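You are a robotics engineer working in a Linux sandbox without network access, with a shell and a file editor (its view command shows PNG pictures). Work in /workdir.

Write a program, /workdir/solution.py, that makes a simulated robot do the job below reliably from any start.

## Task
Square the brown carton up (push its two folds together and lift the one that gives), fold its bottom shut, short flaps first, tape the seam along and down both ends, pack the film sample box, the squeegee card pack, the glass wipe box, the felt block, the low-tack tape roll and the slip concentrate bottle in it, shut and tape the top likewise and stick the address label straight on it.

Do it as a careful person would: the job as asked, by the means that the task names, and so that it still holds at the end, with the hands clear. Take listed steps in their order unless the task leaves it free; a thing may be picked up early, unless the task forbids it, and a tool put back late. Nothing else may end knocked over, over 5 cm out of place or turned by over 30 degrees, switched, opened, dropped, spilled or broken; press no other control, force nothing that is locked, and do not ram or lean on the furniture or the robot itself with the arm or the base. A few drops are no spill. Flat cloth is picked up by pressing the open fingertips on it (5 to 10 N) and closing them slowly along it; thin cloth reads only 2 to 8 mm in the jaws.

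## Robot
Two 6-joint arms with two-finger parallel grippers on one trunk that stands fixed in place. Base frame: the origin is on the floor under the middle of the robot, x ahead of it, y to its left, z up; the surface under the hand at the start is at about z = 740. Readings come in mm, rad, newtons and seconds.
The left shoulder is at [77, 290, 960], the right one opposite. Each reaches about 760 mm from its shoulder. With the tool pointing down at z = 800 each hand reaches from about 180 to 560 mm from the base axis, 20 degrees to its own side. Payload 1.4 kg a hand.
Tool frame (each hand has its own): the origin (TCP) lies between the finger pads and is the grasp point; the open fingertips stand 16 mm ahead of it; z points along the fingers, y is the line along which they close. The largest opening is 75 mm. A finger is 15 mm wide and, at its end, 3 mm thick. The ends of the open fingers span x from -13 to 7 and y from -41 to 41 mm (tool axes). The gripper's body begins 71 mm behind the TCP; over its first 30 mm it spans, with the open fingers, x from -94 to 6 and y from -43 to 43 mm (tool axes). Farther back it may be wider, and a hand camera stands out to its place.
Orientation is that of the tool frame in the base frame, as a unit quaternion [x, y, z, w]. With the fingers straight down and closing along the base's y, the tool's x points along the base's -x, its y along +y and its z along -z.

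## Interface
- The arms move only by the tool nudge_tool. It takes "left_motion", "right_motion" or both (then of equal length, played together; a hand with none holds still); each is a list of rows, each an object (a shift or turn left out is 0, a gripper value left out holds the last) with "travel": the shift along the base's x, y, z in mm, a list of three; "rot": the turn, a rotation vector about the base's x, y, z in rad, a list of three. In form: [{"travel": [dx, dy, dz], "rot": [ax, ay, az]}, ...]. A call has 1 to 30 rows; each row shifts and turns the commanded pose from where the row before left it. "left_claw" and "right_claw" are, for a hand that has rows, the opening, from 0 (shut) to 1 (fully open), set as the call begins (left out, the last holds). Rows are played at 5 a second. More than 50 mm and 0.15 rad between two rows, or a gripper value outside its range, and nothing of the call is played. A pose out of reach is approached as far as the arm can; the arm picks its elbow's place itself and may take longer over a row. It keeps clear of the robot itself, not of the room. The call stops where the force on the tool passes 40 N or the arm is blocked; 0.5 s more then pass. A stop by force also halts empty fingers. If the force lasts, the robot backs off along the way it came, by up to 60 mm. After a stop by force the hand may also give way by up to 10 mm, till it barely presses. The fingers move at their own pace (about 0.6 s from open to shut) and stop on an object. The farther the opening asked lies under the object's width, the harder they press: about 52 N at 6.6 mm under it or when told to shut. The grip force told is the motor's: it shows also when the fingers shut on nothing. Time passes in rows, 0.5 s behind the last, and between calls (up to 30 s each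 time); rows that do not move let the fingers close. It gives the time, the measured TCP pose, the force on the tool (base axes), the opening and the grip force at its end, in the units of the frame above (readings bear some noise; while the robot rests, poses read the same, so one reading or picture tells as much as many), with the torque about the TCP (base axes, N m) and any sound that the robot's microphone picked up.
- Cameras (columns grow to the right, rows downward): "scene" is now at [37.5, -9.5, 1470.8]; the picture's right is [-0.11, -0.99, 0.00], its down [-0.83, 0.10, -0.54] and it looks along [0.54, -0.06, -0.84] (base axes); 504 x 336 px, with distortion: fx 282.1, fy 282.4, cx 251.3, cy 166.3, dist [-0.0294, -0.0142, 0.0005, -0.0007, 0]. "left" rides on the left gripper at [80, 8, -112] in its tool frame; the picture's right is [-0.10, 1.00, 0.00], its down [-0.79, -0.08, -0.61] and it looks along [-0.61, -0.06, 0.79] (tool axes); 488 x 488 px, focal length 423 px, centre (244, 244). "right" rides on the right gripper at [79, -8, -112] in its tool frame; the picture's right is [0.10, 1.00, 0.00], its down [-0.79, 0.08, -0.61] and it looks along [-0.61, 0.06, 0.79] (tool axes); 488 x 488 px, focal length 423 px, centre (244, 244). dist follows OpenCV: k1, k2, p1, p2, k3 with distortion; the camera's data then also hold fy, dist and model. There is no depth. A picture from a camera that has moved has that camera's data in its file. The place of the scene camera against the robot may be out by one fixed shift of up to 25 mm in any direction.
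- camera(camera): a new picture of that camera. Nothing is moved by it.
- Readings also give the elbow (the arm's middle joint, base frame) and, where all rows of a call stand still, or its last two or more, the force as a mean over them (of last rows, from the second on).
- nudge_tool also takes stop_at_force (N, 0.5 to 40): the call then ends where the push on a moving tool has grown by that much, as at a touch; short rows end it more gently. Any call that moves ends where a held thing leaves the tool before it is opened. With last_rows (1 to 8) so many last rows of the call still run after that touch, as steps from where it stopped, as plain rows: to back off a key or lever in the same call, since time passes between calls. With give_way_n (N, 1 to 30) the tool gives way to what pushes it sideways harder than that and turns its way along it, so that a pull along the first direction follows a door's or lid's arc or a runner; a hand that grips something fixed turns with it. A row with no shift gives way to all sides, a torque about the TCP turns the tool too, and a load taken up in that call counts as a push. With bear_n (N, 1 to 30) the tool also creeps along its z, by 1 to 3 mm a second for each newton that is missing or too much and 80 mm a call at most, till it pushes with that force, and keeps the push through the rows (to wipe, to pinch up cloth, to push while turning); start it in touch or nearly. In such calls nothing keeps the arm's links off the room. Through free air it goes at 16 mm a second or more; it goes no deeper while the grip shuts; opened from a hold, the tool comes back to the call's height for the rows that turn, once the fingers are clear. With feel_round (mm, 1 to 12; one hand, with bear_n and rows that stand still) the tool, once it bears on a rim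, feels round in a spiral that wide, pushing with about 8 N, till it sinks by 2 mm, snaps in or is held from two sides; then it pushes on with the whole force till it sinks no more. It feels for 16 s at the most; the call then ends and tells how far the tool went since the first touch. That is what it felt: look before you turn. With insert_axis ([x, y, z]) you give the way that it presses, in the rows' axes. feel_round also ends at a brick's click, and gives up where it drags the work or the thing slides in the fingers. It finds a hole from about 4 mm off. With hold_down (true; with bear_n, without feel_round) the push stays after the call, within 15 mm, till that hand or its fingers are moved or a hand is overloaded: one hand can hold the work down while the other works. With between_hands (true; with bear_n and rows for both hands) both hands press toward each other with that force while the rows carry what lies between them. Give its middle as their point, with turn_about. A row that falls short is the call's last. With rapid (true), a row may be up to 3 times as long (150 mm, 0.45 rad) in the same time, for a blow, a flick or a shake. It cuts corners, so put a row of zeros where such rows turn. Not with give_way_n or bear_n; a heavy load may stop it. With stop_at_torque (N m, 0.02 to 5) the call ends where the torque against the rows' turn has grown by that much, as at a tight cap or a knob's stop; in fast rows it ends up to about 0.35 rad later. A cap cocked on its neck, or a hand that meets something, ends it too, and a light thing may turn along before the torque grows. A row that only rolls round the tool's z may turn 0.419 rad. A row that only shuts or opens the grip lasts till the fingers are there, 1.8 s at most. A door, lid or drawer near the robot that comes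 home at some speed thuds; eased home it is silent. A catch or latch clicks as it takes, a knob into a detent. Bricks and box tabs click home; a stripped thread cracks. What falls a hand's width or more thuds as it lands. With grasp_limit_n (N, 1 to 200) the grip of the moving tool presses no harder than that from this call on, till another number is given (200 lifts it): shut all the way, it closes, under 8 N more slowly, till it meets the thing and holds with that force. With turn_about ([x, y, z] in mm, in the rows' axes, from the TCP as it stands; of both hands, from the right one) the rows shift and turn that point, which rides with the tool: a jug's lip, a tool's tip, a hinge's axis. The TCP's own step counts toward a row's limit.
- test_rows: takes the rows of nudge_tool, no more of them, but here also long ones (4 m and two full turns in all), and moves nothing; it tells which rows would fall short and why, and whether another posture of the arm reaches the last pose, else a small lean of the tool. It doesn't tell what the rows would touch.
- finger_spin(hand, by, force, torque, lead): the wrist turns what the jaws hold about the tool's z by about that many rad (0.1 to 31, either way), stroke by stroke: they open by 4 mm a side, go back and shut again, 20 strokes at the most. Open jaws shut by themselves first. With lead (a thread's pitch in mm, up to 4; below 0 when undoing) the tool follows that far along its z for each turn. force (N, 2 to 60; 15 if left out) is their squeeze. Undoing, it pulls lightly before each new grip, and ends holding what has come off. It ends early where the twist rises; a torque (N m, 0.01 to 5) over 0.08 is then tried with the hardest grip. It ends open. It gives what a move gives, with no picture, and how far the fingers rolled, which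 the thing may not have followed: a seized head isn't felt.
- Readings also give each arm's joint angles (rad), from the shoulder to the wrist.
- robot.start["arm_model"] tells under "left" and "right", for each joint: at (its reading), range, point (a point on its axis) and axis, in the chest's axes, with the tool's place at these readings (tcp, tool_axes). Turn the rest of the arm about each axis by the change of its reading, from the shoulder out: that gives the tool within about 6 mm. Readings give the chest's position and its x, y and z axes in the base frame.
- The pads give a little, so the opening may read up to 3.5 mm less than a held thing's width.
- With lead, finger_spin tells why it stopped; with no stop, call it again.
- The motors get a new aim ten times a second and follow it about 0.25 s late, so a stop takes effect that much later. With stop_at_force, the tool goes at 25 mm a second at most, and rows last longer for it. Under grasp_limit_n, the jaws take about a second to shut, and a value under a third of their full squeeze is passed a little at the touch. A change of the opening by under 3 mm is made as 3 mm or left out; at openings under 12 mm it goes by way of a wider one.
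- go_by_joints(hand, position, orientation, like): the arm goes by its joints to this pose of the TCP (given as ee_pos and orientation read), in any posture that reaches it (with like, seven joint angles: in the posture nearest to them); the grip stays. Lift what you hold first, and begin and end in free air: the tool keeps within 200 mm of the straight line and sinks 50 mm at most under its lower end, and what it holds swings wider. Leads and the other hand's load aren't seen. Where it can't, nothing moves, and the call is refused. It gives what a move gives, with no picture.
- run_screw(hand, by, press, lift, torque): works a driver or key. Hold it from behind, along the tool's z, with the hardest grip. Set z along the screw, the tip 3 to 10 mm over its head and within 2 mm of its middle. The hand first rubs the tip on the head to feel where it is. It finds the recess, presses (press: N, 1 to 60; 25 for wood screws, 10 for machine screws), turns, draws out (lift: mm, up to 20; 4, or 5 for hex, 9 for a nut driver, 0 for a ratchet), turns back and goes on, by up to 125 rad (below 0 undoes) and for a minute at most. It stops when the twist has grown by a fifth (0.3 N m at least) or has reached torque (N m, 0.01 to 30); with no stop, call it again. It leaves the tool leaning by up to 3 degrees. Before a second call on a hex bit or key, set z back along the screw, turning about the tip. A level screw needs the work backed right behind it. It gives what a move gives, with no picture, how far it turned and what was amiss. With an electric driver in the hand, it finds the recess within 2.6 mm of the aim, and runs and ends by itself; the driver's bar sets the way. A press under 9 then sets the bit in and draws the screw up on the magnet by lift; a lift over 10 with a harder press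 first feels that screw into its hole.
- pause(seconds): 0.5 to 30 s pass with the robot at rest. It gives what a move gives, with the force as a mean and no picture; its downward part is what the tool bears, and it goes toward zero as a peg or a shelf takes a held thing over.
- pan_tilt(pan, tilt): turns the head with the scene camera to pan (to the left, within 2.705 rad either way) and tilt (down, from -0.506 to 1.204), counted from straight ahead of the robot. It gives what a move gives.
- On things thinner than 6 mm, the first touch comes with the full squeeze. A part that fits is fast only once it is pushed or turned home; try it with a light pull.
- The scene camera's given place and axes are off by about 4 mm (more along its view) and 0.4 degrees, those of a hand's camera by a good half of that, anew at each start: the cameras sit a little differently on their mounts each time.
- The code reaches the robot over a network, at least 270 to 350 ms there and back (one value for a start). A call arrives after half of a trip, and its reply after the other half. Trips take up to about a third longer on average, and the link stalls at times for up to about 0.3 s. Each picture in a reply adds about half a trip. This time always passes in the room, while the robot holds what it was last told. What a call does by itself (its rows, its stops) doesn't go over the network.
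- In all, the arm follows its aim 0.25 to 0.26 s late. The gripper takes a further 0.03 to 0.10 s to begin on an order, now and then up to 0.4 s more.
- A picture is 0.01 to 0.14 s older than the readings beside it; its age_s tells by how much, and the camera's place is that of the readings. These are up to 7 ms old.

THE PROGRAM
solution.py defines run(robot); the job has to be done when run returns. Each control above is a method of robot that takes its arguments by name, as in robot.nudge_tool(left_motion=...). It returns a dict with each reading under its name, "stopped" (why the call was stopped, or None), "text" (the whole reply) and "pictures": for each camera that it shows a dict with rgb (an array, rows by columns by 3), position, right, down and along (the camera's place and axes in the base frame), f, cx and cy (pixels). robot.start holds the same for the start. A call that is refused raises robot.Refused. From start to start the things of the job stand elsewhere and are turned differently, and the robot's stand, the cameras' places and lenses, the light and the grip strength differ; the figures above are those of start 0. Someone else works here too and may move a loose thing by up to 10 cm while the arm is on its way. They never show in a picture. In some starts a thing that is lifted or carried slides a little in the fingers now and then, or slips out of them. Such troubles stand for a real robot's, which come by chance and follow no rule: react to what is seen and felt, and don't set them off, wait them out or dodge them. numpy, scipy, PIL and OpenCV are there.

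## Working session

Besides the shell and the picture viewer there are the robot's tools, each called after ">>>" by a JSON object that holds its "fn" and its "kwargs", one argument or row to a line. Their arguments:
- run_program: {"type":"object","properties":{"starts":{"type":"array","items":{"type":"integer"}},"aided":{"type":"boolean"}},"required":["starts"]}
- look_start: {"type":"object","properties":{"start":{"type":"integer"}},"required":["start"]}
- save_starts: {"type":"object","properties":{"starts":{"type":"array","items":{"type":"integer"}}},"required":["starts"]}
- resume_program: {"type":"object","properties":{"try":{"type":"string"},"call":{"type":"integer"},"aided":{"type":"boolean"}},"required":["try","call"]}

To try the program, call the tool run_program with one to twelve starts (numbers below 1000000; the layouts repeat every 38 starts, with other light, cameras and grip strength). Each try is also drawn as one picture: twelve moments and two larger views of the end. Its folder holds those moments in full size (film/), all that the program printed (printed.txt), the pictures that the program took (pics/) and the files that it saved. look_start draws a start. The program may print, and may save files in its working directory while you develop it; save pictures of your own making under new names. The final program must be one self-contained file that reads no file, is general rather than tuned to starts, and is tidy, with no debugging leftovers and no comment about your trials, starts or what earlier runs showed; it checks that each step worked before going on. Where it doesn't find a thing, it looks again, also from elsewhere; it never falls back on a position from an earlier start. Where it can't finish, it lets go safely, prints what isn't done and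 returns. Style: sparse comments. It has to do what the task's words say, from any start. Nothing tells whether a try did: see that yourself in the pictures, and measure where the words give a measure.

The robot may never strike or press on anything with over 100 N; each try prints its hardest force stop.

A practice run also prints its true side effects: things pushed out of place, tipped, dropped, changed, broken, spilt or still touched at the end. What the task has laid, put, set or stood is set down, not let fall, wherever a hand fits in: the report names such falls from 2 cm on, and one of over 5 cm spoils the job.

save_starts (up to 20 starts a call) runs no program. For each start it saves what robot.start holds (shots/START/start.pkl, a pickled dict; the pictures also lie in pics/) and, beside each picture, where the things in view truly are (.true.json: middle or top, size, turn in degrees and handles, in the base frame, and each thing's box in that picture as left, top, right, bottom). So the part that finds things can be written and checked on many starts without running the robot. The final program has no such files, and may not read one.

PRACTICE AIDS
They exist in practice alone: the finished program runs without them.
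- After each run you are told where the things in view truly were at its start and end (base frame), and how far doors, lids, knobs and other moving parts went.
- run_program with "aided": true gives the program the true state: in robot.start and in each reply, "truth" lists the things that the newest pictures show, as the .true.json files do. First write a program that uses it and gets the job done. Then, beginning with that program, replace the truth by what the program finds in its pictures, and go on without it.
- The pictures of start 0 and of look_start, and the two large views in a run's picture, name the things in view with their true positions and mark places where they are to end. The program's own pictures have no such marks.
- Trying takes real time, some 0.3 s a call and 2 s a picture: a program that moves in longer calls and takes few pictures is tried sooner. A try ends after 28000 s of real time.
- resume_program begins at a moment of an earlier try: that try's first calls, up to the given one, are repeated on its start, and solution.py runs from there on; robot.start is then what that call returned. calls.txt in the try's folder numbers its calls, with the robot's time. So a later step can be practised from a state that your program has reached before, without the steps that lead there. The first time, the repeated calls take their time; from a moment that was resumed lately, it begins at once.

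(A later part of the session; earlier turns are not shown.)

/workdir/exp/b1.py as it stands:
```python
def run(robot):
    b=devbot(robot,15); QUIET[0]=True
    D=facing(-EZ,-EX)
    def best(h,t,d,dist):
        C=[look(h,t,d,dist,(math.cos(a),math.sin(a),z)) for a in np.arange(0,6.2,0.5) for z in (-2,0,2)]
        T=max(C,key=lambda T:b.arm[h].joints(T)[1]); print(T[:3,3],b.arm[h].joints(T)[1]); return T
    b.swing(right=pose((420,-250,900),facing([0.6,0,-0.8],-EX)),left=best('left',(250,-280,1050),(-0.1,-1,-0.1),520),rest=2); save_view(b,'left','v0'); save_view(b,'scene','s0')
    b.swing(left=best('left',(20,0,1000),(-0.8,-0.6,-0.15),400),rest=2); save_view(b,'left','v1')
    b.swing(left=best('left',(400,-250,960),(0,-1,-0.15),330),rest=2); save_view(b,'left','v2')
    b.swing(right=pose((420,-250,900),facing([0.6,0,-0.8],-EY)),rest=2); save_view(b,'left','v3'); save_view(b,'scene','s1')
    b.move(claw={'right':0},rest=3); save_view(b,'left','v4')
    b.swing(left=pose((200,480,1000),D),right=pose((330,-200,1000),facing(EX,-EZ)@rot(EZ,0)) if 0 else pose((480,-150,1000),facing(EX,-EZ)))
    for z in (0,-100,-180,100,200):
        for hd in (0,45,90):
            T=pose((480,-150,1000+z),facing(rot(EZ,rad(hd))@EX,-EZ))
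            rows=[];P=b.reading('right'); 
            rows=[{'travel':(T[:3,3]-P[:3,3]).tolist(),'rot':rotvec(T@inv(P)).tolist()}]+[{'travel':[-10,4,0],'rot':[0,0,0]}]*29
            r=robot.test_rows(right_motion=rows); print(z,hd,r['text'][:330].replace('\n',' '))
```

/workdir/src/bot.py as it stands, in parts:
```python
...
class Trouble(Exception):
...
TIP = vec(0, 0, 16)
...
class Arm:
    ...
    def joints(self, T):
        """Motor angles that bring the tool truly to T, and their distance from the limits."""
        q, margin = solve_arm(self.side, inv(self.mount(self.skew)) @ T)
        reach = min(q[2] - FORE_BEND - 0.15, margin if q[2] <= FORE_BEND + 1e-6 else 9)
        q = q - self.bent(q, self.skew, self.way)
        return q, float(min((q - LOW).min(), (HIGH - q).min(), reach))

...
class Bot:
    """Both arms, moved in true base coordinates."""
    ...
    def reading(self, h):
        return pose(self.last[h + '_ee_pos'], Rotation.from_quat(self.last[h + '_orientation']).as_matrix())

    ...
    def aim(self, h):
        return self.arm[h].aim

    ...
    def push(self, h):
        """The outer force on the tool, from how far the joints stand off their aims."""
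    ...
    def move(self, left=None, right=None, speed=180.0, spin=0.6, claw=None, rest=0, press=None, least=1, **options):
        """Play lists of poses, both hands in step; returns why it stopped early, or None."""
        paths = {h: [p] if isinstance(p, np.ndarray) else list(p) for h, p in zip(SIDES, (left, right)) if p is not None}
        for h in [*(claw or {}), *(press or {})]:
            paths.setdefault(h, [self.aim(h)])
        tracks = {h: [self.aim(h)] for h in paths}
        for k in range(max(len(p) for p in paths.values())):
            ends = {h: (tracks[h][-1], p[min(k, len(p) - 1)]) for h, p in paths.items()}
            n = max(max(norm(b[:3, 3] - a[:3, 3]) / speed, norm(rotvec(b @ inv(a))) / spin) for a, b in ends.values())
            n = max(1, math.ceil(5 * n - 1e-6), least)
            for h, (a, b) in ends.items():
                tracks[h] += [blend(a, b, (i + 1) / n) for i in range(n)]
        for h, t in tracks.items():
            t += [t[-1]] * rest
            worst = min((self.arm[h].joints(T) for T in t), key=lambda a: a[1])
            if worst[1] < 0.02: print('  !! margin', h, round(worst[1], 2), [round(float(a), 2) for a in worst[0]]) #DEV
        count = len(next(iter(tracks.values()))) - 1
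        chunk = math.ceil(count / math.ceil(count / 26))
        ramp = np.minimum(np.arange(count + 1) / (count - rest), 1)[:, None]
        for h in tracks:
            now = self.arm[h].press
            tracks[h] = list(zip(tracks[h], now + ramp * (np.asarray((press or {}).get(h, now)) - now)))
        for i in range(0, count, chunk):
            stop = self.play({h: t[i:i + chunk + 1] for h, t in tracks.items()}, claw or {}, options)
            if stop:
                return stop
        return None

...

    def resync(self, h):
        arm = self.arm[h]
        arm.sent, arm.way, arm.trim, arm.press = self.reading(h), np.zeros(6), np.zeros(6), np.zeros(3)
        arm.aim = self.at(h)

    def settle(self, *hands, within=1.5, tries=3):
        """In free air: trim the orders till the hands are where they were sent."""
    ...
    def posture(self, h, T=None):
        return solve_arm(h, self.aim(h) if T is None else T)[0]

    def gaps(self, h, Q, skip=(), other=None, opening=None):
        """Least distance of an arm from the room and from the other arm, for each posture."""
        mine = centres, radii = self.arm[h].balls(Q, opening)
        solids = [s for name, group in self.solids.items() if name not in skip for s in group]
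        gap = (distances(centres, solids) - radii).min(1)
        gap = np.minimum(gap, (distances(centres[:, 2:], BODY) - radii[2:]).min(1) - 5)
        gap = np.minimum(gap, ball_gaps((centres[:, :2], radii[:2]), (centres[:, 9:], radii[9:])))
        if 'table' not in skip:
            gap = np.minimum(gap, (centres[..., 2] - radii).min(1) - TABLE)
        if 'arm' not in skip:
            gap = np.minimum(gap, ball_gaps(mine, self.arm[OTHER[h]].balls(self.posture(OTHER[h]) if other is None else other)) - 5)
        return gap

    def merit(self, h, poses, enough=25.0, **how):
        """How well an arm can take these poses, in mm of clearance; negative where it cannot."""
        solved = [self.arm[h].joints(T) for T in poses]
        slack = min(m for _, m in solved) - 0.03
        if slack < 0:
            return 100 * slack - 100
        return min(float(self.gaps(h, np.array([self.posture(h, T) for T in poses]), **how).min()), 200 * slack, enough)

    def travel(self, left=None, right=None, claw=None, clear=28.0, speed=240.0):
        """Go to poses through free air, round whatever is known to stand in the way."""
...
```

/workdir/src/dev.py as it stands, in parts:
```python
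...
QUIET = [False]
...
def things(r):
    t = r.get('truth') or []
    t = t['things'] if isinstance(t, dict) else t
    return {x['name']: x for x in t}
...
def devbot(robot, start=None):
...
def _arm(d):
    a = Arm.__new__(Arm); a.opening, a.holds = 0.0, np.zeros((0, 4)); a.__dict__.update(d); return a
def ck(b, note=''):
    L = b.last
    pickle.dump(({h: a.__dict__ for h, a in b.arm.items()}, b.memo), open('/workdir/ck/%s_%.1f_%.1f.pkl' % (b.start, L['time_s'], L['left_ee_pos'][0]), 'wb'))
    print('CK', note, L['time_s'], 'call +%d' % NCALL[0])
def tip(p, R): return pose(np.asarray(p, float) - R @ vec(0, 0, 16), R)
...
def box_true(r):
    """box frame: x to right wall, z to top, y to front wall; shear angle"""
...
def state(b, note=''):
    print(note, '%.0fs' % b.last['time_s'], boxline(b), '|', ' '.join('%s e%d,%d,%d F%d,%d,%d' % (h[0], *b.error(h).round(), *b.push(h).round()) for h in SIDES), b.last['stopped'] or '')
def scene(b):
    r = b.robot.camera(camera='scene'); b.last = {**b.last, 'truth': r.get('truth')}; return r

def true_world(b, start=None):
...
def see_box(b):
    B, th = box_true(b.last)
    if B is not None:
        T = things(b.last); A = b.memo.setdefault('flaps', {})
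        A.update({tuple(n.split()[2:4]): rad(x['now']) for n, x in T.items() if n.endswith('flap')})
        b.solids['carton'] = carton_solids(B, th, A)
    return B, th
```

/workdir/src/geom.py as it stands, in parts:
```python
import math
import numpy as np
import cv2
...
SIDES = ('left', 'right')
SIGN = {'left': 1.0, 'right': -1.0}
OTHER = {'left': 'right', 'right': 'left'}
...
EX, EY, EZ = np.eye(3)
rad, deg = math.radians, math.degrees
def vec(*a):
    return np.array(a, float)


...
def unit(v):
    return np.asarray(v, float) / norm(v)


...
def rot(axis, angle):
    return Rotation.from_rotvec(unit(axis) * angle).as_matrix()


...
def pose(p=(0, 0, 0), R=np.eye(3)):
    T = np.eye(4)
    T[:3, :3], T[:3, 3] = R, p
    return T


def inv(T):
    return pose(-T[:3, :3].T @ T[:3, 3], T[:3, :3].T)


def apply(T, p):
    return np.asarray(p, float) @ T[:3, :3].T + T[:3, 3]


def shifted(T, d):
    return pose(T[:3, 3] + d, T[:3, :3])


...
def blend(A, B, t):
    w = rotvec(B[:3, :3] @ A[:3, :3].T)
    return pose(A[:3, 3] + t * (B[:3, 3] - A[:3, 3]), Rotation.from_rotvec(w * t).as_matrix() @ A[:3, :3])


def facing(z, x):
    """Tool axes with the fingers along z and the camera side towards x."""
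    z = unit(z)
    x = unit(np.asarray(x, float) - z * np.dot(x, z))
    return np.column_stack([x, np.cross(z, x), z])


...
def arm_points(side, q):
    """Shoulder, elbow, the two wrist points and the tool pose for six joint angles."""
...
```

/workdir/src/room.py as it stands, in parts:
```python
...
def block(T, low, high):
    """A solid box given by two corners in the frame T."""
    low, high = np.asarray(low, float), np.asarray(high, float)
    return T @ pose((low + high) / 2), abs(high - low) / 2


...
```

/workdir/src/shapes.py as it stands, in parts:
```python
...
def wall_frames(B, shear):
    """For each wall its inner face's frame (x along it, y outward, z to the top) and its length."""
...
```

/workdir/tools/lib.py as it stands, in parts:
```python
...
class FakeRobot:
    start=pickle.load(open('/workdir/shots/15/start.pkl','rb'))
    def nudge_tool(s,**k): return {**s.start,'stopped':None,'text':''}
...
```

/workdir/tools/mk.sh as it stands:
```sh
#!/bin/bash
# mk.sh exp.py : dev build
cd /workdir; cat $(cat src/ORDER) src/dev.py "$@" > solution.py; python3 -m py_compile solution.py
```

View /workdir/v/a.png

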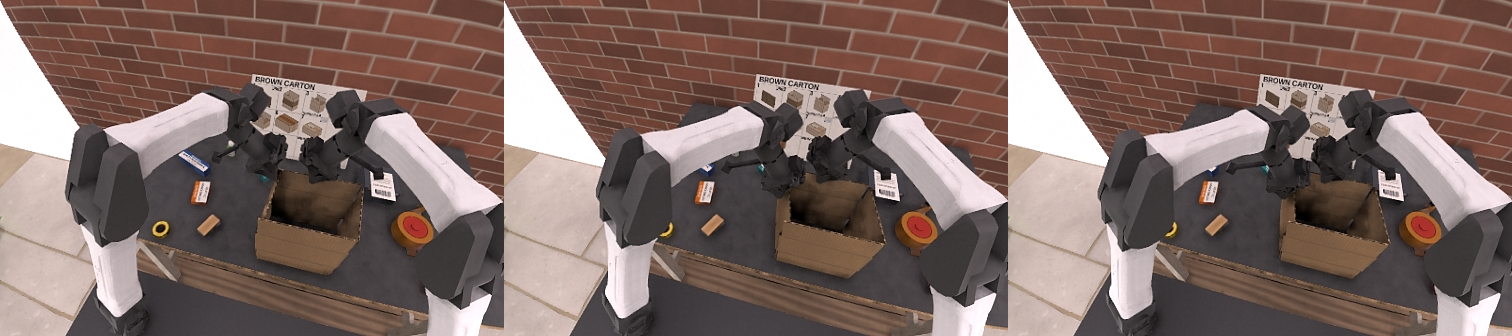

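```bash
cd /workdir
cat > exp/t8.py <<'E'
def run(robot):
    b=devbot(robot,15); QUIET[0]=True
    r=scene(b); B,th=see_box(b); state(b,'start')
    W=wall_frames(B,th); c=B[:3,3]+46.8*EZ
    u=unit(-B[:3,0]*[1,1,0]); SOLE=vec(-27,0,-8)
    def alpha(t): return np.interp(t,(0,20,40),(24,10,0))
    def P(t,up=0):
        l=rad(46+alpha(t)); t=rad(t); d=75*math.sin(t)-3.5*math.cos(t); hh=75*math.cos(t)+3.5*math.sin(t)+up; o={}
        for h in SIDES:
            R=facing(-SIGN[h]*u*math.sin(l)-EZ*math.cos(l),EZ); o[h]=pose(c+SIGN[h]*u*(110-d)+hh*EZ-R@SOLE,R)
        return o
    def F(t,f): return {h:f[h]*(-SIGN[h]*u*math.tan(rad(alpha(t)))-EZ) for h in SIDES}
    print([round(b.merit(h,[P(t)[h]],skip=['carton'],opening=0,other=b.posture(OTHER[h],P(t)[OTHER[h]]))) for t in (0,30,60,90) for h in SIDES])
    b.travel(**P(0,40),claw={h:0 for h in SIDES}); b.move(**P(0,12),speed=50); b.settle(*SIDES); ck(b,'ready')
    for h in SIDES: b.arm[h].contact=SOLE
    f={h:2 for h in SIDES}
    for t in (0,10,20,30,40,50,60,70,80,90):
        b.move(**P(t),press=F(t,f),speed=40); scene(b); state(b,t)
        f={h:float(np.clip(b.push(h)[2]+0.5,2,14)) for h in SIDES}
        if abs(deg(box_true(b.last)[1])-90)>25: return
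    b.move(**{h:[P(t)[h] for t in (70,50,40)] for h in SIDES},press=F(90,{h:0 for h in SIDES}),speed=60); b.move(**P(40,40)); scene(b); state(b,'back')
    see_box(b); ck(b,'half')
E
tools/mk.sh exp/t8.py
```

```text
(no output)
```

>>> {"fn": "resume_program", "kwargs": {
  "try": "runs/021_start15",
  "call": 58,
  "aided": true
}}

```text
start 15: the program ran to its end; ended at 130 s after 29 calls; force stops 0; side effects: none; picture: runs/027_start15/film.png
truly, at the start (base frame, mm): brown carton middle [445.0, 35.0, 742.0], turned -90.0 degrees; film sample box middle [599.0, 401.0, 758.0], turned -113.0 degrees; brown carton inside top [400.0, 35.0, 818.0], turned -90.0 degrees; squeegee card pack middle [481.0, 327.0, 749.0], turned 11.0 degrees; glass wipe box middle [629.0, 127.0, 754.0], turned 49.0 degrees; felt block middle [365.0, 252.0, 752.0], turned 155.0 degrees; low-tack tape roll middle [314.0, 398.0, 749.0], turned 112.0 degrees; slip concentrate bottle middle [697.0, 279.0, 775.0], turned -142.0 degrees; brown carton left bottom flap middle [360.0, 70.0, 748.0], turned to 0.0 degrees (shut 90.0, open 0.0); brown carton back bottom flap middle [356.0, -115.0, 751.0], turned to 0.0 degrees (shut 90.0, open 0.0); brown carton front bottom flap middle [356.0, 35.0, 742.0], turned to 0.0 degrees (shut 90.0, open 0.0); brown carton left wall middle [445.0, 70.0, 748.0], turned to 2.0 degrees (shut 90.0, open 0.0); brown carton back wall middle [445.0, -115.0, 751.0], turned to 178.0 degrees (shut 90.0, open 0.0); brown carton left top flap middle [530.0, 70.0, 748.0], turned to 0.0 degrees (shut 90.0, open 0.0); brown carton front top flap middle [534.0, 35.0, 742.0], turned to 0.0 degrees (shut 90.0, open 0.0); brown carton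 back top flap middle [534.0, -115.0, 751.0], turned to 0.0 degrees (shut 90.0, open 0.0)
truly, at the end (base frame, mm): brown carton middle [316.0, -14.0, 866.0], turned -92.0 degrees; film sample box middle [599.0, 401.0, 758.0], turned -113.0 degrees; brown carton inside top [393.0, -16.0, 911.0], turned -92.0 degrees; squeegee card pack middle [481.0, 327.0, 749.0], turned 11.0 degrees; glass wipe box middle [629.0, 127.0, 754.0], turned 49.0 degrees; felt block middle [365.0, 252.0, 752.0], turned 155.0 degrees; low-tack tape roll middle [314.0, 398.0, 749.0], turned 112.0 degrees; address label middle [630.0, -285.0, 815.0], turned -90.0 degrees; brown carton left bottom flap middle [395.0, 65.0, 941.0], turned to 44.2 degrees (shut 90.0, open 0.0); brown carton right bottom flap middle [391.0, -106.0, 941.0], turned to 42.4 degrees (shut 90.0, open 0.0); brown carton front bottom flap middle [315.0, -14.0, 955.0], turned to -1.5 degrees (shut 90.0, open 0.0); brown carton back bottom flap middle [470.0, -26.0, 955.0], turned to -1.5 degrees (shut 90.0, open 0.0); brown carton left wall middle [397.0, 92.0, 866.0], turned to 87.1 degrees (shut 90.0, open 0.0); brown carton right wall middle [389.0, -132.0, 866.0], turned to 87.1 degrees (shut 90.0, open 0.0); brown carton back wall middle [469.0, -26.0, 866.0], turned to 92.9 degrees (shut 90.0, open 0.0); brown carton left top flap middle [397.0, 91.0, 782.0], turned to 1.3 degrees (shut 90.0, open 0.0)
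truly, parts that move: brown carton left bottom flap turns from 90 (shut) to 0 (open) degrees: 0 at the start, 0 to 80.7 on the way, 44.2 at the end; brown carton back bottom flap turns from 90 (shut) to 0 (open) degrees: 0 at the start, -2.7 to 0 on the way, -1.5 at the end; brown carton front bottom flap turns from 90 (shut) to 0 (open) degrees: 0 at the start, -4.3 to 0.7 on the way, -1.5 at the end; brown carton left wall turns from 90 (shut) to 0 (open) degrees: 2 at the start, 2 to 87.1 on the way, 87.1 at the end; brown carton back wall turns from 90 (shut) to 0 (open) degrees: 178 at the start, 92.7 to 178 on the way, 92.9 at the end; brown carton left top flap turns from 90 (shut) to 0 (open) degrees: 0 at the start, 0 to 1.3 on the way, 1.3 at the end; brown carton front top flap turns from 90 (shut) to 0 (open) degrees: 0 at the start, -2.5 to 1.1 on the way, 1.1 at the end; brown carton back top flap turns from 90 (shut) to 0 (open) degrees: 0 at the start, -0.9 to 3.1 on the way, 0.6 at the end
start 96s box 392,-22,866 yaw-91 sh82  | l e22,-19,21 F2,-2,0 r e1,-2,4 F0,0,-1 
[1, 25, -107, 19, -115, -102, -119, -106]
  !! margin left -0.22 [0.48, 0.95, 0.23, 1.69, 1.12, -0.98]
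CK ready 108.0 call +6
0 109s box 393,-22,866 yaw-91 sh82  | l e1,0,0 F-1,2,2 r e-2,1,3 F0,0,2 
  !! margin left 0.02 [0.21, 0.24, 1.99, 0.54, 0.52, 2.04]
10 111s box 394,-22,866 yaw-91 sh82 Lb9 Rb7 | l e0,2,0 F-1,3,3 r e1,-1,3 F1,-1,2 
  !! margin left -0.01 [0.28, 0.24, 1.92, 0.61, 0.65, 2.07]
20 113s box 394,-22,866 yaw-91 sh82 Lb18 Rb15 | l e-2,3,1 F-1,3,5 r e2,-4,3 F0,-3,3 
  !! margin left -0.04 [0.33, 0.25, 1.88, 0.64, 0.75, 2.1]
30 114s box 394,-23,866 yaw-91 sh82 Lb30 Rb25 | l e-4,0,-1 F-1,1,6 r e4,-3,4 F0,-2,3 
  !! margin left -0.07 [0.38, 0.27, 1.84, 0.68, 0.85, 2.12]
40 116s box 394,-23,866 yaw-91 sh82 Bb-2 Fb-3 Lb40 Rb35 | l e-6,0,0 F-2,2,7 r e5,-3,5 F1,-2,5 
  !! margin left -0.1 [0.41, 0.29, 1.86, 0.62, 0.86, 2.16]
50 118s box 393,-21,866 yaw-91 sh84 Bb-2 Fb-4 Lb54 Rb45 | l e-7,-1,-4 F-1,0,7 r e4,0,5 F1,0,5 
  !! margin left -0.12 [0.43, 0.31, 1.88, 0.57, 0.87, 2.18]
  !! margin right 0.01 [0.33, 0.24, 1.96, 0.59, 0.86, 2.05]
60 120s box 393,-20,866 yaw-91 sh86 Bb-2 Fb-3 Lb64 Rb57 | l e-7,0,-5 F0,0,6 r e2,2,4 F1,1,5 
  !! margin left -0.14 [0.44, 0.33, 1.9, 0.51, 0.87, 2.2]
  !! margin right -0.01 [0.35, 0.26, 1.98, 0.53, 0.86, 2.07]
70 121s box 392,-20,866 yaw-92 sh87 Fb-2 Lb75 Rb68 | l e-7,1,-6 F0,0,6 r e0,2,3 F0,1,4 
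  !! margin left -0.15 [0.45, 0.36, 1.92, 0.46, 0.87, 2.21]
  !! margin right -0.02 [0.36, 0.29, 2.01, 0.47, 0.87, 2.08]
80 123s box 392,-20,866 yaw-92 sh87 Lb80 Rb77 | l e-7,2,-2 F-1,2,6 r e-1,2,4 F1,1,4 
  !! margin left -0.16 [0.46, 0.38, 1.94, 0.4, 0.88, 2.22]
  !! margin right -0.03 [0.37, 0.31, 2.03, 0.42, 0.87, 2.09]
90 125s box 396,-20,866 yaw-92 sh87 Lb79 Rb78 Bt3 Ft-2 | l e-3,4,12 F-2,5,8 r e3,1,15 F0,-1,4 
  !! margin left -0.16 [0.46, 0.38, 1.94, 0.4, 0.88, 2.22]
  !! margin right -0.03 [0.37, 0.31, 2.03, 0.42, 0.87, 2.09]
  !! margin left -0.06 [0.38, 0.27, 1.84, 0.67, 0.84, 2.12]
back 129s box 392,-20,866 yaw-92 sh87 Lb44 Rb42 | l e-1,-1,0 F0,0,0 r e0,1,3 F0,1,0 
CK half 128.9 call +29
```

```bash
cd /workdir
cat > exp/t9.py <<'E'
def run(robot):
    b=devbot(robot,15); QUIET[0]=True
    r=scene(b); B,th=see_box(b); state(b,'start')
    for h,plan in (('left',((20,0),(32,0),(42,0),(50,0))),('right',((32,10),(42,10),(42,20)))):
        W=wall_frames(B,th)[h][0]; out=unit(W[:3,1]*[1,1,0]); c=apply(W,(0,0,-46.8))
        R=facing(-EZ,-EX); R=facing(-EZ,np.cross(out,EZ)*np.sign(np.cross(out,EZ)@-EX))
        def P(hh,mid=15): return tip(c-out*mid+hh*EZ,R)
        b.travel(**{h:P(75)},claw={h:48}); b.settle(h)
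        for depth,dwell in plan:
            b.move(**{h:P(20)},press={h:-4*EZ},speed=50); b.move(**{h:P(0)},press={h:-7*EZ},speed=40); scene(b); state(b,'level')
            b.move(**{h:P(-depth)},press={h:-6*EZ},speed=40,rest=1); scene(b); state(b,depth)
            if dwell: b.last=b.robot.pause(seconds=dwell)
            b.move(**{h:P(60)},press={h:0*EZ},speed=70); scene(b); state(b,'back')
            B,th=see_box(b); W=wall_frames(B,th)[h][0]; c=apply(W,(0,0,-46.8))
        b.move(**{h:shifted(P(120),out*120)})
    b.last=b.robot.pause(seconds=15); scene(b); state(b,'later'); see_box(b); ck(b,'short')
E
tools/mk.sh exp/t9.py
```

```text
(no output)
```

>>> {"fn": "resume_program", "kwargs": {
  "try": "runs/027_start15",
  "call": 87,
  "aided": true
}}

```text
start 15: the program ran to its end; ended at 274 s after 65 calls; force stops 0; side effects: none; picture: runs/028_start15/film.png
truly, at the start (base frame, mm): brown carton middle [445.0, 35.0, 742.0], turned -90.0 degrees; film sample box middle [599.0, 401.0, 758.0], turned -113.0 degrees; brown carton inside top [400.0, 35.0, 818.0], turned -90.0 degrees; squeegee card pack middle [481.0, 327.0, 749.0], turned 11.0 degrees; glass wipe box middle [629.0, 127.0, 754.0], turned 49.0 degrees; felt block middle [365.0, 252.0, 752.0], turned 155.0 degrees; low-tack tape roll middle [314.0, 398.0, 749.0], turned 112.0 degrees; slip concentrate bottle middle [697.0, 279.0, 775.0], turned -142.0 degrees; brown carton left bottom flap middle [360.0, 70.0, 748.0], turned to 0.0 degrees (shut 90.0, open 0.0); brown carton back bottom flap middle [356.0, -115.0, 751.0], turned to 0.0 degrees (shut 90.0, open 0.0); brown carton front bottom flap middle [356.0, 35.0, 742.0], turned to 0.0 degrees (shut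 90.0, open 0.0); brown carton left wall middle [445.0, 70.0, 748.0], turned to 2.0 degrees (shut 90.0, open 0.0); brown carton back wall middle [445.0, -115.0, 751.0], turned to 178.0 degrees (shut 90.0, open 0.0); brown carton left top flap middle [530.0, 70.0, 748.0], turned to 0.0 degrees (shut 90.0, open 0.0); brown carton front top flap middle [534.0, 35.0, 742.0], turned to 0.0 degrees (shut 90.0, open 0.0); brown carton back top flap middle [534.0, -115.0, 751.0], turned to 0.0 degrees (shut 90.0, open 0.0)
truly, at the end (base frame, mm): brown carton middle [349.0, 55.0, 866.0], turned -86.0 degrees; film sample box middle [599.0, 401.0, 758.0], turned -113.0 degrees; brown carton inside top [426.0, 59.0, 911.0], turned -86.0 degrees; squeegee card pack middle [481.0, 327.0, 749.0], turned 11.0 degrees; felt block middle [365.0, 252.0, 752.0], turned 155.0 degrees; low-tack tape roll middle [314.0, 398.0, 749.0], turned 112.0 degrees; slip concentrate bottle middle [697.0, 279.0, 775.0], turned -142.0 degrees; address label middle [630.0, -285.0, 815.0], turned -90.0 degrees; brown carton right bottom flap middle [433.0, -29.0, 938.0], turned to 50.4 degrees (shut 90.0, open 0.0); brown carton left bottom flap middle [419.0, 144.0, 945.0], turned to 34.9 degrees (shut 90.0, open 0.0); brown carton right wall middle [433.0, -58.0, 866.0], turned to 85.6 degrees (shut 90.0, open 0.0); brown carton back bottom flap middle [504.0, 53.0, 955.0], turned to -1.5 degrees (shut 90.0, open 0.0); brown carton back wall middle [503.0, 53.0, 866.0], turned to 94.4 degrees (shut 90.0, open 0.0); brown carton front bottom flap middle [348.0, 55.0, 955.0], turned to -1.2 degrees (shut 90.0, open 0.0); brown carton right top flap middle [433.0, -58.0, 782.0], turned to -0.0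 degrees (shut 90.0, open 0.0); brown carton back top flap middle [502.0, 53.0, 778.0], turned to 1.8 degrees (shut 90.0, open 0.0)
truly, parts that move: brown carton left bottom flap turns from 90 (shut) to 0 (open) degrees: 0 at the start, 0 to 80.7 on the way, 34.9 at the end; brown carton back bottom flap turns from 90 (shut) to 0 (open) degrees: 0 at the start, -7.5 to 0 on the way, -1.5 at the end; brown carton front bottom flap turns from 90 (shut) to 0 (open) degrees: 0 at the start, -4.3 to 0.7 on the way, -1.2 at the end; brown carton left wall turns from 90 (shut) to 0 (open) degrees: 2 at the start, 2 to 87.3 on the way, 84.7 at the end; brown carton back wall turns from 90 (shut) to 0 (open) degrees: 178 at the start, 91.3 to 178 on the way, 94.4 at the end; brown carton left top flap turns from 90 (shut) to 0 (open) degrees: 0 at the start, 0 to 1.3 on the way, 1 at the end; brown carton front top flap turns from 90 (shut) to 0 (open) degrees: 0 at the start, -2.5 to 10.8 on the way, -0.2 at the end; brown carton back top flap turns from 90 (shut) to 0 (open) degrees: 0 at the start, -10.5 to 10 on the way, 1.8 at the end
0.03,-0.32,-0.95 sh87 Rb42 Ft8 | l e-3,48,31 F-1,9,22 r e1,1,7 F0,0,0 
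back 172s box 393,58,866 yaw-90 sh85 Lb34 Rb42 | l e1,2,-4 F0,0,-2 r e1,1,7 F0,0,0 
  !! margin left -0.21 [0.08, 0.53, 0.86, 1.75, 1.59, 0.04]
  !! margin right -0.38 [0.62, 0.99, 0.23, 1.89, 1.6, 0.72]
  !! margin right -0.38 [0.63, 0.99, 0.23, 1.89, 1.6, 0.72]
  !! margin right -0.38 [0.63, 0.99, 0.23, 1.89, 1.6, 0.72]
  !! margin right -0.38 [0.63, 0.99, 0.23, 1.89, 1.6, 0.72]
  !! margin right -0.38 [0.63, 0.99, 0.23, 1.89, 1.6, 0.72]
   >> [186.3] stops so far: 1 / stopped in row 3 (right hand): the arm was blocked (hand on something outside); the commanded pose is now the measured one
level 186s box 403,70,866 yaw-86 sh86 Lb34 Rb42 | l e55,-2,-5 F0,0,0 r e0,0,0 F0,0,0 stopped in row 3 (right hand): the arm was blocked (hand on something outside); the commanded pose is now the measured one
   >> [191.4] stops so far: 1
32 191s box 397,61,871 yaw-87 z-0.00,0.05,-1.00 sh88 Bb-7 Lb34 Rb87 Bt-3 | l e55,-2,-5 F0,0,0 r e33,29,36 F1,1,17 
  !! margin right -0.17 [0.63, 0.86, 0.56, 1.7, 1.6, 0.72]
   >> [205.1] stops so far: 1
back 205s box 398,60,866 yaw-88 sh87 Lb34 Rb52 | l e55,-2,-5 F0,0,0 r e24,21,-20 F1,0,-6 
  !! margin right -0.17 [0.63, 0.86, 0.55, 1.7, 1.6, 0.72]
   >> [207.4] stops so far: 1
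   >> [208.9] stops so far: 1
level 209s box 399,49,866 yaw-91 sh86 Lb34 Rb53 | l e55,-2,-5 F0,0,0 r e3,8,13 F0,1,11 
   >> [211.6] stops so far: 1
42 212s box 396,47,868 yaw-91 sh86 Lb34 Rb54 | l e55,-2,-5 F0,0,0 r e-1,5,47 F-4,-2,22 
  !! margin right -0.34 [0.62, 1.03, 0.23, 1.86, 1.6, 0.72]
   >> [225.7] stops so far: 1
back 226s box 410,51,866 yaw-88 sh86 Lb34 Rb50 | l e55,-2,-5 F0,0,0 r e54,36,-16 F2,1,-6 
  !! margin right -0.34 [0.62, 1.02, 0.23, 1.86, 1.6, 0.72]
   >> [228.0] stops so far: 1
  !! margin right -0.01 [0.58, 0.87, 0.69, 1.55, 1.6, 0.68]
   >> [229.4] stops so far: 1
level 229s box 408,48,867 yaw-89 sh86 Lb34 Rb52 | l e55,-2,-5 F0,0,0 r e6,14,14 F0,2,11 
   >> [232.1] stops so far: 1
42 232s box 405,45,869 yaw-89 z0.00,0.03,-1.00 sh86 Lb34 Rb52 Bt-3 | l e55,-2,-5 F0,0,0 r e2,10,49 F-3,-1,22 
  !! margin right -0.34 [0.58, 1.03, 0.23, 1.85, 1.6, 0.68]
   >> [255.9] stops so far: 1
back 256s box 426,53,866 yaw-86 sh86 Lb34 Rb50 | l e55,-2,-5 F0,0,0 r e61,39,-15 F2,1,-4 
  !! margin right -0.49 [0.34, 0.88, 0.23, 2.0, 1.6, 0.44]
   >> [258.0] stops so far: 1
later 274s box 426,53,866 yaw-86 sh86 Lb34 Rb50 | l e55,-2,-5 F0,0,0 r e93,26,-10 F4,0,-5 
CK short 273.8 call +65
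```

```bash
cd /workdir && grep -v '!!' runs/028_start15/printed.txt | head -16 | cut -c1-150; grep '!!' runs/028_start15/printed.txt | head -3
```

```text
start 129s box 392,-20,866 yaw-92 sh87 Lb44 Rb42 | l e-1,0,0 F0,1,0 r e0,1,4 F0,0,0 
level 140s box 389,0,866 yaw-90 sh85 Lb43 Rb42 | l e-16,8,16 F3,-1,11 r e1,1,5 F0,0,0 
20 143s box 393,0,868 yaw-90 sh85 Lb43 Rb42 | l e-8,6,30 F3,-1,15 r e1,1,6 F0,0,0 
back 145s box 389,1,866 yaw-91 sh86 Lb42 Rb42 | l e24,-14,0 F0,1,1 r e1,1,6 F0,0,0 
level 149s box 383,22,868 yaw-90 sh86 Lb40 Rb42 | l e-16,10,16 F3,-1,11 r e1,1,6 F0,0,0 
32 152s box 398,19,868 yaw-90 z-0.04,-0.00,-1.00 sh89 Lb40 Rb42 Bt10 | l e4,8,34 F4,1,18 r e1,1,6 F0,0,0 
back 154s box 381,24,866 yaw-89 sh86 Lb37 Rb42 | l e11,-1,-1 F0,1,0 r e1,1,6 F0,0,0 
level 158s box 375,47,866 yaw-91 sh86 Lb39 Rb42 | l e-32,19,-3 F1,0,1 r e1,1,7 F0,0,0 
42 161s box 375,57,874 yaw-90 z-0.01,-0.08,-1.00 sh86 Lb52 Rb42 Ft2 | l e-30,28,27 F1,3,15 r e1,1,7 F0,0,0 
   >> [163.1] stopped in row 4 (left hand): the held thing left the tool; the commanded pose is now the measured one
back 163s box 375,52,866 yaw-90 sh86 Lb42 Rb42 | l e0,0,0 F0,0,0 r e1,1,6 F0,0,0 stopped in row 4 (left hand): the held thing left the tool; the comma
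level 167s box 386,59,866 yaw-93 sh86 Lb38 Rb42 Bt2 Ft2 | l e3,1,-1 F0,0,7 r e1,1,7 F0,0,0 
50 169s box 382,105,893 yaw-93 z-0.03,-0.32,-0.95 sh87 Rb42 Ft8 | l e-3,48,31 F-1,9,22 r e1,1,7 F0,0,0 
back 172s box 393,58,866 yaw-90 sh85 Lb34 Rb42 | l e1,2,-4 F0,0,-2 r e1,1,7 F0,0,0 
   >> [186.3] stops so far: 1 / stopped in row 3 (right hand): the arm was blocked (hand on something outside); the commanded pose is now the measured
level 186s box 403,70,866 yaw-86 sh86 Lb34 Rb42 | l e55,-2,-5 F0,0,0 r e0,0,0 F0,0,0 stopped in row 3 (right hand): the arm was blocked (hand on somet
  !! margin left -0.18 [0.54, 0.77, 0.64, 1.72, 1.58, 0.51]
  !! margin left -0.18 [0.55, 0.77, 0.64, 1.72, 1.58, 0.51]
  !! margin left -0.18 [0.55, 0.77, 0.64, 1.72, 1.58, 0.51]
```

```bash
cd /workdir && cat > src/shapes.py <<'E'


# ---------------------------------------------------------------- the things

LENGTH, WIDTH, FLAP, BOARD = 220.0, 150.0, 75.5, 3.5
RIM = {'front': 50.5, 'back': 50.5, 'left': 46.8, 'right': 46.8}
END = {'top': 1.0, 'bottom': -1.0}
SHORT, LONG = ('left', 'right'), ('front', 'back')


def wall_frames(B, shear):
    """For each wall its inner face's frame (x along it, y outward, z to the top) and its length."""
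    across = vec(-math.cos(shear), math.sin(shear), 0)
    out = {}
    for name, middle, along, size in (('front', across * WIDTH / 2, EX, LENGTH), ('back', -across * WIDTH / 2, -EX, LENGTH),
                                      ('left', -EX * LENGTH / 2, across, WIDTH), ('right', EX * LENGTH / 2, -across, WIDTH)):
        out[name] = B @ pose(middle, np.column_stack([along, np.cross(EZ, along), EZ])), size
    return out


def flap_frame(W, wall, end, angle):
    """A flap's frame at its crease: y outward, z to its free edge."""
    return W @ pose((0, 0, END[end] * RIM[wall]), rot(EY, 0 if end == 'top' else math.pi) @ rot(EX, angle))


def carton_solids(B, shear, flaps):
    solids = []
    for wall, (W, size) in wall_frames(B, shear).items():
        solids.append(block(W, (-size / 2, 0, -RIM[wall]), (size / 2, BOARD, RIM[wall])))
        solids += [block(flap_frame(W, wall, end, flaps.get((wall, end), 0.0)), (-size / 2, 0, 0), (size / 2, BOARD, FLAP)) for end in END]
    return solids


class Carton:
    """Where the carton is (x to its right wall, z to its top), how square, and how its flaps stand."""

    def __init__(self, B, shear):
        self.pose, self.shear = B, shear
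        self.flaps = {(wall, end): 0.0 for wall in RIM for end in END}

    def crease(self, wall, end, angle=0.0):
        return flap_frame(wall_frames(self.pose, self.shear)[wall][0], wall, end, angle)

    def solids(self):
        return carton_solids(self.pose, self.shear, self.flaps)
E
cat > src/fold.py <<'E'


# ---------------------------------------------------------------- folding

SOLE_LEAN = rad(36)
SOLE = unit((-82, 0, -59))


def pointed(point, R, contact=TIP):
    return pose(np.asarray(point, float) - R @ contact, R)


def leaning(heading, lean, camera=EZ):
    """Tool axes with the fingers leant from straight down towards a heading."""
    d = vec(math.cos(heading), math.sin(heading), 0)
    return facing(d * math.sin(lean) - EZ * math.cos(lean), camera + 1e-3 * d)


class Folding:
    def choose(self, options, what, least=0.0):
        """The best of (score, ...) options."""
        best = max(options, key=lambda o: o[0], default=None)
        if best is None or best[0] < least:
            raise Trouble('found no way to ' + what + ('' if best is None else ' (%.0f)' % best[0]))
        print('   choose', what, [round(a, 2) if isinstance(a, float) else a for a in best if isinstance(a, (int, float, str))]) #DEV
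        return best[1:]

    def aside(self, h):
        return pose((210, SIGN[h] * 470, 1010), facing((0.25, 0, -1), -EX))

    def alone(self, h, T, **how):
        """Bring one hand to T with the other out of its way."""
        b, o = self.bot, OTHER[h]
        near = b.gaps(h, b.posture(h, T), skip=[*b.solids, 'table'])[0] < 90
        b.travel(**{h: T}, **({o: self.aside(o)} if near else {}), **how)

    def stand_up(self, end, goals):
        """Pinch the upper flap at one end of the lying carton and stand the carton with that end up."""
        b, box = self.bot, self.box
        wall = max(LONG, key=lambda w: box.crease(w, end)[2, 3])

        def pinch(tilt, slant, along, side):
            return box.crease(wall, end, -tilt) @ pose((along, BOARD / 2, 55), facing((math.sin(slant), 0, -math.cos(slant)), side * EX))

        def way(start, goal):
            A, B = shifted(start, 40 * EZ), shifted(goal, 14 * EZ)
            return [shifted(blend(A, B, t), 30 * math.sin(math.pi * t) * EZ) for t in np.linspace(0, 1, 9)]

        def options():
            for h, tilt, slant, along, side in itertools.product(SIDES, (15, 25), range(-60, 61, 15), (-40, 0, 40), (1, -1)):
                grip, held = pinch(rad(tilt), rad(slant), along, side), inv(box.pose) @ pinch(0, rad(slant), along, side)
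                first = min(b.merit(h, [grip], skip=['carton', 'arm']), b.merit(h, [grip @ pose((0, 0, -55))], opening=60, skip=['arm']))
                for cost, goal in goals if first > 0 else []:
                    path = [T @ held for T in way(grip @ inv(held), goal)]
                    score = min(first, b.merit(h, path + [goal @ held @ pose((0, 0, -40))], skip=['carton', 'arm']))
                    yield score - 0.1 * (tilt - 15) - 0.03 * abs(along) - cost, h, tilt, slant, along, grip, held, path, goal
        h, *_, grip, held, path, goal = self.choose(options(), 'stand the carton up')
        arm = b.arm[h]
        self.alone(h, grip @ pose((0, 0, -55)), claw={h: 60})
        b.settle(h)
        b.move(**{h: grip}, speed=60)
        b.move(claw={h: 0}, rest=3)
        arm.load = (1.0, inv(held)[:3, 3])
        b.move(**{h: path}, speed=110, spin=0.45)
        b.move(**{h: shifted(goal, -6 * EZ) @ held}, speed=35)
        arm.load = (0.0, np.zeros(3))
        b.move(claw={h: 30}, rest=2)
        b.move(**{h: goal @ held @ pose((0, 0, -40))}, speed=70)
        box.pose = goal
        self.survey()

    def sole_path(self, C, heading, angles):
        """Poses that press a flap's free edge down with the fingers' sloping back; heading 0 is toes inward."""
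        toes = math.copysign(1, math.cos(heading))
        for angle in angles:
            slope = math.atan(math.tan(rad(np.interp(angle, (0, 15, 35), (28, 15, 0)))) * math.cos(heading))
            lean = SOLE_LEAN + slope - rad(np.interp(angle, (65, 90, 105), (0, 10, 14 + 10 * (toes > 0))))
            R = leaning(heading - math.pi / 2, lean)
            reach = np.interp(angle, (65, 90), (FLAP, 58))
            back = np.interp(angle, (65, 90), (30, 0))
            contact = vec(-6, 0, 14 + 2 * (back == 0)) + back * SOLE
            yield C @ pointed(rot(EX, rad(angle)) @ (0, BOARD, reach), R, contact), contact, C[:3, :3] @ (0, -math.tan(slope) / math.cos(heading), -1)

    def press_flap(self, wall, end, angle, dwell=0.0, hands=SIDES):
        b, box = self.bot, self.box
        C = box.crease(wall, end)
        first = deg(box.flaps[wall, end])
        angles = np.linspace(first, angle, 10)

        def options():
            for h, heading in itertools.product(hands, (0, 15, -15, 30, -30, 180, 165, 195, 150, 210)):
                steps = list(self.sole_path(C, rad(heading), angles))
                above = shifted(steps[0][0], 30 * EZ)
                score = min(b.merit(h, [T for T, _, _ in steps], skip=['carton', 'arm']), b.merit(h, [above], skip=['arm'], opening=0) + 10)
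                yield score - 12 * abs(math.sin(rad(heading))), h, heading, steps, above
        h, _, steps, above = self.choose(options(), 'fold the %s %s flap' % (wall, end), -6)
        self.alone(h, above, claw={h: 0})
        b.settle(h, within=2.5)
        b.move(**{h: steps[0][0]}, speed=50)
        force = 5.0 if wall in SHORT else 7.0
        for i in (1, 4, 7):
            b.arm[h].contact = steps[i + 1][1]
            b.move(**{h: [T for T, _, _ in steps[i:i + 3]]}, press={h: force * steps[i + 2][2]}, speed=45)
            self.note('press') #DEV
            force = float(np.clip(b.push(h)[2] + 1, 4, 14))
        if dwell:
            b.pause(dwell)
        b.move(**{h: [T for T, _, _ in steps[-2:3:-1]] + [shifted(steps[4][0], 35 * EZ)]}, press={h: np.zeros(3)}, speed=90)
        b.arm[h].contact = TIP
        box.flaps[wall, end] = rad(0.55 * angle)
        self.survey()

    def break_crease(self, wall, end, depth, gap, dwell=0.0):
        """With a finger each side of the wall, bend the flap well past level so that it stays down."""
        b, box = self.bot, self.box
        C = box.crease(wall, end)

        def options():
            for h, side, lean in itertools.product(SIDES, (1, -1), range(-45, 46, 5)):
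                R = facing((math.sin(rad(lean)), 0, -math.cos(rad(lean))), side * EX)
                poses = [C @ pointed((0.5 * depth * math.tan(rad(lean)), -15, z), R) for z in (65, 20, 0, -depth)]
                rest = {'carton': [s for w in LONG for s in box.part(w, end)]}
                score = min(b.merit(h, poses, skip=['carton', 'arm'], opening=60), b.merit(h, poses, skip=['arm'], opening=60, instead=rest) + 8)
                yield score - 0.1 * abs(lean), h, lean, poses
        h, _, (above, touch, level, deep) = self.choose(options(), 'set the %s %s flap' % (wall, end))
        self.alone(h, above, claw={h: 60})
        b.settle(h, within=2)
        b.move(**{h: [touch, level]}, press={h: -7 * EZ}, speed=50)
        self.note('level') #DEV
        b.move(**{h: deep}, press={h: -6 * EZ}, speed=40)
        self.note('deep') #DEV
        b.move(claw={h: gap}, press={h: -4 * EZ}, rest=2)
        self.note('squeezed') #DEV
        if dwell:
            b.pause(dwell)
        b.move(claw={h: 60}, rest=2)
        b.move(**{h: [level, above]}, press={h: np.zeros(3)}, speed=90)
        box.flaps[wall, end] = rad(90)
        self.survey()
E
python3 - <<'E'
s=open('/workdir/src/shapes.py').read()
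s=s.replace('''    def solids(self):
        return carton_solids(self.pose, self.shear, self.flaps)
''','''    def part(self, wall, end):
        half = (LENGTH if wall in LONG else WIDTH) / 2
        return [block(self.crease(wall, end, self.flaps[wall, end]), (-half, 0, 0), (half, BOARD, FLAP))]

    def solids(self):
        return carton_solids(self.pose, self.shear, self.flaps)
''')
open('/workdir/src/shapes.py','w').write(s)
s=open('/workdir/src/geom.py').read()
s=s.replace('import math\n','import itertools\nimport math\n',1); open('/workdir/src/geom.py','w').write(s)
s=open('/workdir/src/bot.py').read()
s=s.replace("def gaps(self, h, Q, skip=(), other=None, opening=None):","def gaps(self, h, Q, skip=(), other=None, opening=None, instead=None):")
s=s.replace("for name, group in self.solids.items() if name not in skip","for name, group in {**self.solids, **(instead or {})}.items() if name not in skip")
s=s.replace("    def resync(self, h):","    def pause(self, seconds):\n        self.last = self.robot.pause(seconds=seconds)\n\n    def resync(self, h):")
s=s.replace("if worst[1] < 0.02: print(","if worst[1] < -0.01: print(")
open('/workdir/src/bot.py','w').write(s)
E
echo "src/geom.py src/cam.py src/room.py src/bot.py src/shapes.py src/fold.py" > src/ORDER
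cat >> src/dev.py <<'E'

class DevJob(*[c for n, c in list(globals().items()) if n in ('Folding', 'Taping', 'Turning', 'Packing')]):
    def __init__(s, robot, start):
        s.fake = getattr(robot, 'fake', False); QUIET[0] = True
        s.bot = b = robot.bot() if s.fake else devbot(robot, start); s.box = b.memo.get('box')
        if s.box is not None: c = Carton(None, 0); c.__dict__.update(s.box); s.box = c
        if not s.fake:
            scene(b)
            if 'poster' not in b.solids: true_world(b)
            if s.box is None: s.box = Carton(*box_true(b.last))
        s.survey()
    def survey(s):
        b = s.bot
        if not s.fake:
            scene(b); B, th = box_true(b.last)
            if B is not None: s.box.pose, s.box.shear = B, th
            s.box.flaps.update({tuple(n.split()[2:4]): rad(x['now']) for n, x in things(b.last).items() if n.endswith('flap')})
            state(b, 'survey')
        b.solids['carton'] = s.box.solids()
    def note(s, t):
        if not s.fake: scene(s.bot); state(s.bot, t)
    def ck(s, t=''):
        s.bot.memo['box'] = dict(s.box.__dict__)
        if not s.fake: ck(s.bot, t)
E
cat > tools/dry.py <<'E'
"""dry.py CKFILE|lying : run solution.py against a kinematic fake"""
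import sys,glob,os
exec(open('/workdir/solution.py').read())
class Fake:
    fake=True; Refused=RuntimeError
    def __init__(s): s.start=pickle.load(open('/workdir/shots/15/start.pkl','rb')); s.t=0; s.n=0
    def bot(s):
        b=Bot(s); b.start=15; s.b=b
        f=sys.argv[1] if len(sys.argv)>1 else max(glob.glob('/workdir/ck/*'),key=os.path.getmtime)
        A,b.memo=pickle.load(open(f,'rb')); b.arm={h:_arm(d) for h,d in A.items()}; b.solids=b.memo.setdefault('solids',{})
        if 'poster' not in b.solids:
            b.last={**b.last,'truth':[]}; true_world(b); b.memo['box']=dict(Carton(pose((448,-29,818),rot(EZ,rad(-2))@np.column_stack([-EY,-EZ,EX])),rad(84)).__dict__)
        b.last=s.reply(0); return b
    def reply(s,dt):
        s.t+=dt; s.n+=1; r={**s.start,'time_s':s.t,'stopped':None,'text':''}
        for h,a in s.b.arm.items():
            T=arm_points(h,a.joints(a.aim)[0])[4]; r[h+'_ee_pos']=T[:3,3]; r[h+'_orientation']=Rotation.from_matrix(T[:3,:3]).as_quat(); r[h+'_width']=a.opening
        return r
    def nudge_tool(s,**k): return s.reply(0.9+0.2*len(k.get('left_motion') or k['right_motion']))
    def pause(s,seconds): return s.reply(seconds)
    def camera(s,**k): return {**s.reply(0.4),'truth':[]}
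F=Fake(); t=time.time(); run(F); print('dry: %d calls, %.0f s sim, %.1f s cpu'%(F.n,F.t,time.time()-t))
E
cat > exp/f1.py <<'E'
def run(robot):
    j=DevJob(robot,15); b=j.bot
    b.move(left=shifted(b.aim('left'),(0,40,10)),right=shifted(b.aim('right'),(-20,-60,30)))
    b.move(left=shifted(b.aim('left'),(0,0,100)))
    goals=[(abs(x-400)*0.1+abs(a-25)*0.3,pose((x,-30,866),rot(EZ,rad(a))@np.column_stack([-EY,-EX,-EZ]))) for x in (380,400) for a in (15,25)]
    j.stand_up('bottom',goals); j.ck('stood')
    for w in SHORT: j.press_flap(w,'bottom',105)
    j.ck('half')
    j.break_crease('left','bottom',30,36); j.break_crease('right','bottom',35,30); j.ck('short')
    for w in LONG: j.press_flap(w,'bottom',92,dwell=10*(w=='back'))
    j.ck('long')
E
tools/mk.sh exp/f1.py && python3 tools/dry.py ck/15_59.1_450.4.pkl
```

```text
  !! margin right -0.03 [0.58, 0.91, 0.74, 1.56, 2.03, 0.58]
   >> [1.3] 
   >> [2.8] 
   choose stand the carton up [17.07, 'left', 25, 30, 0]
   >> [7.9] 
   >> [9.8] 
   >> [11.5] 
   >> [16.0] 
   >> [17.5] 
   >> [19.0] 
   >> [20.7] 
   choose fold the left bottom flap [-1.91, 'left', -30]
   >> [26.6] 
   >> [28.1] 
   >> [30.8] 
   >> [32.9] 
   >> [35.2] 
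   >> [37.9] 
   choose fold the right bottom flap [20.19, 'right', -15]
   >> [42.4] 
   >> [43.9] 
   >> [46.6] 
   >> [48.7] 
   >> [51.0] 
   >> [53.7] 
   choose set the left bottom flap [5.22, 'right', 15]
   >> [58.4] 
   >> [60.7] 
   >> [62.4] 
   >> [63.9] 
   >> [65.4] 
   >> [67.5] 
   choose set the right bottom flap [3.08, 'right', -20]
   >> [69.8] 
   >> [72.1] 
   >> [74.0] 
   >> [75.5] 
   >> [77.0] 
   >> [79.1] 
   choose fold the front bottom flap [4.2, 'left', -15]
   >> [85.2] 
   >> [86.7] 
   >> [88.8] 
   >> [90.9] 
   >> [93.2] 
   >> [95.7] Traceback (most recent call last):
  File "/workdir/tools/dry.py", line 22, in <module>
    F=Fake(); t=time.time(); run(F); print('dry: %d calls, %.0f s sim, %.1f s cpu'%(F.n,F.t,time.time()-t))
                             ~~~^^^
  File "<string>", line 944, in run
  File "<string>", line 726, in press_flap
  File "<string>", line 654, in choose
Trouble: found no way to fold the back bottom flap (-132)
```

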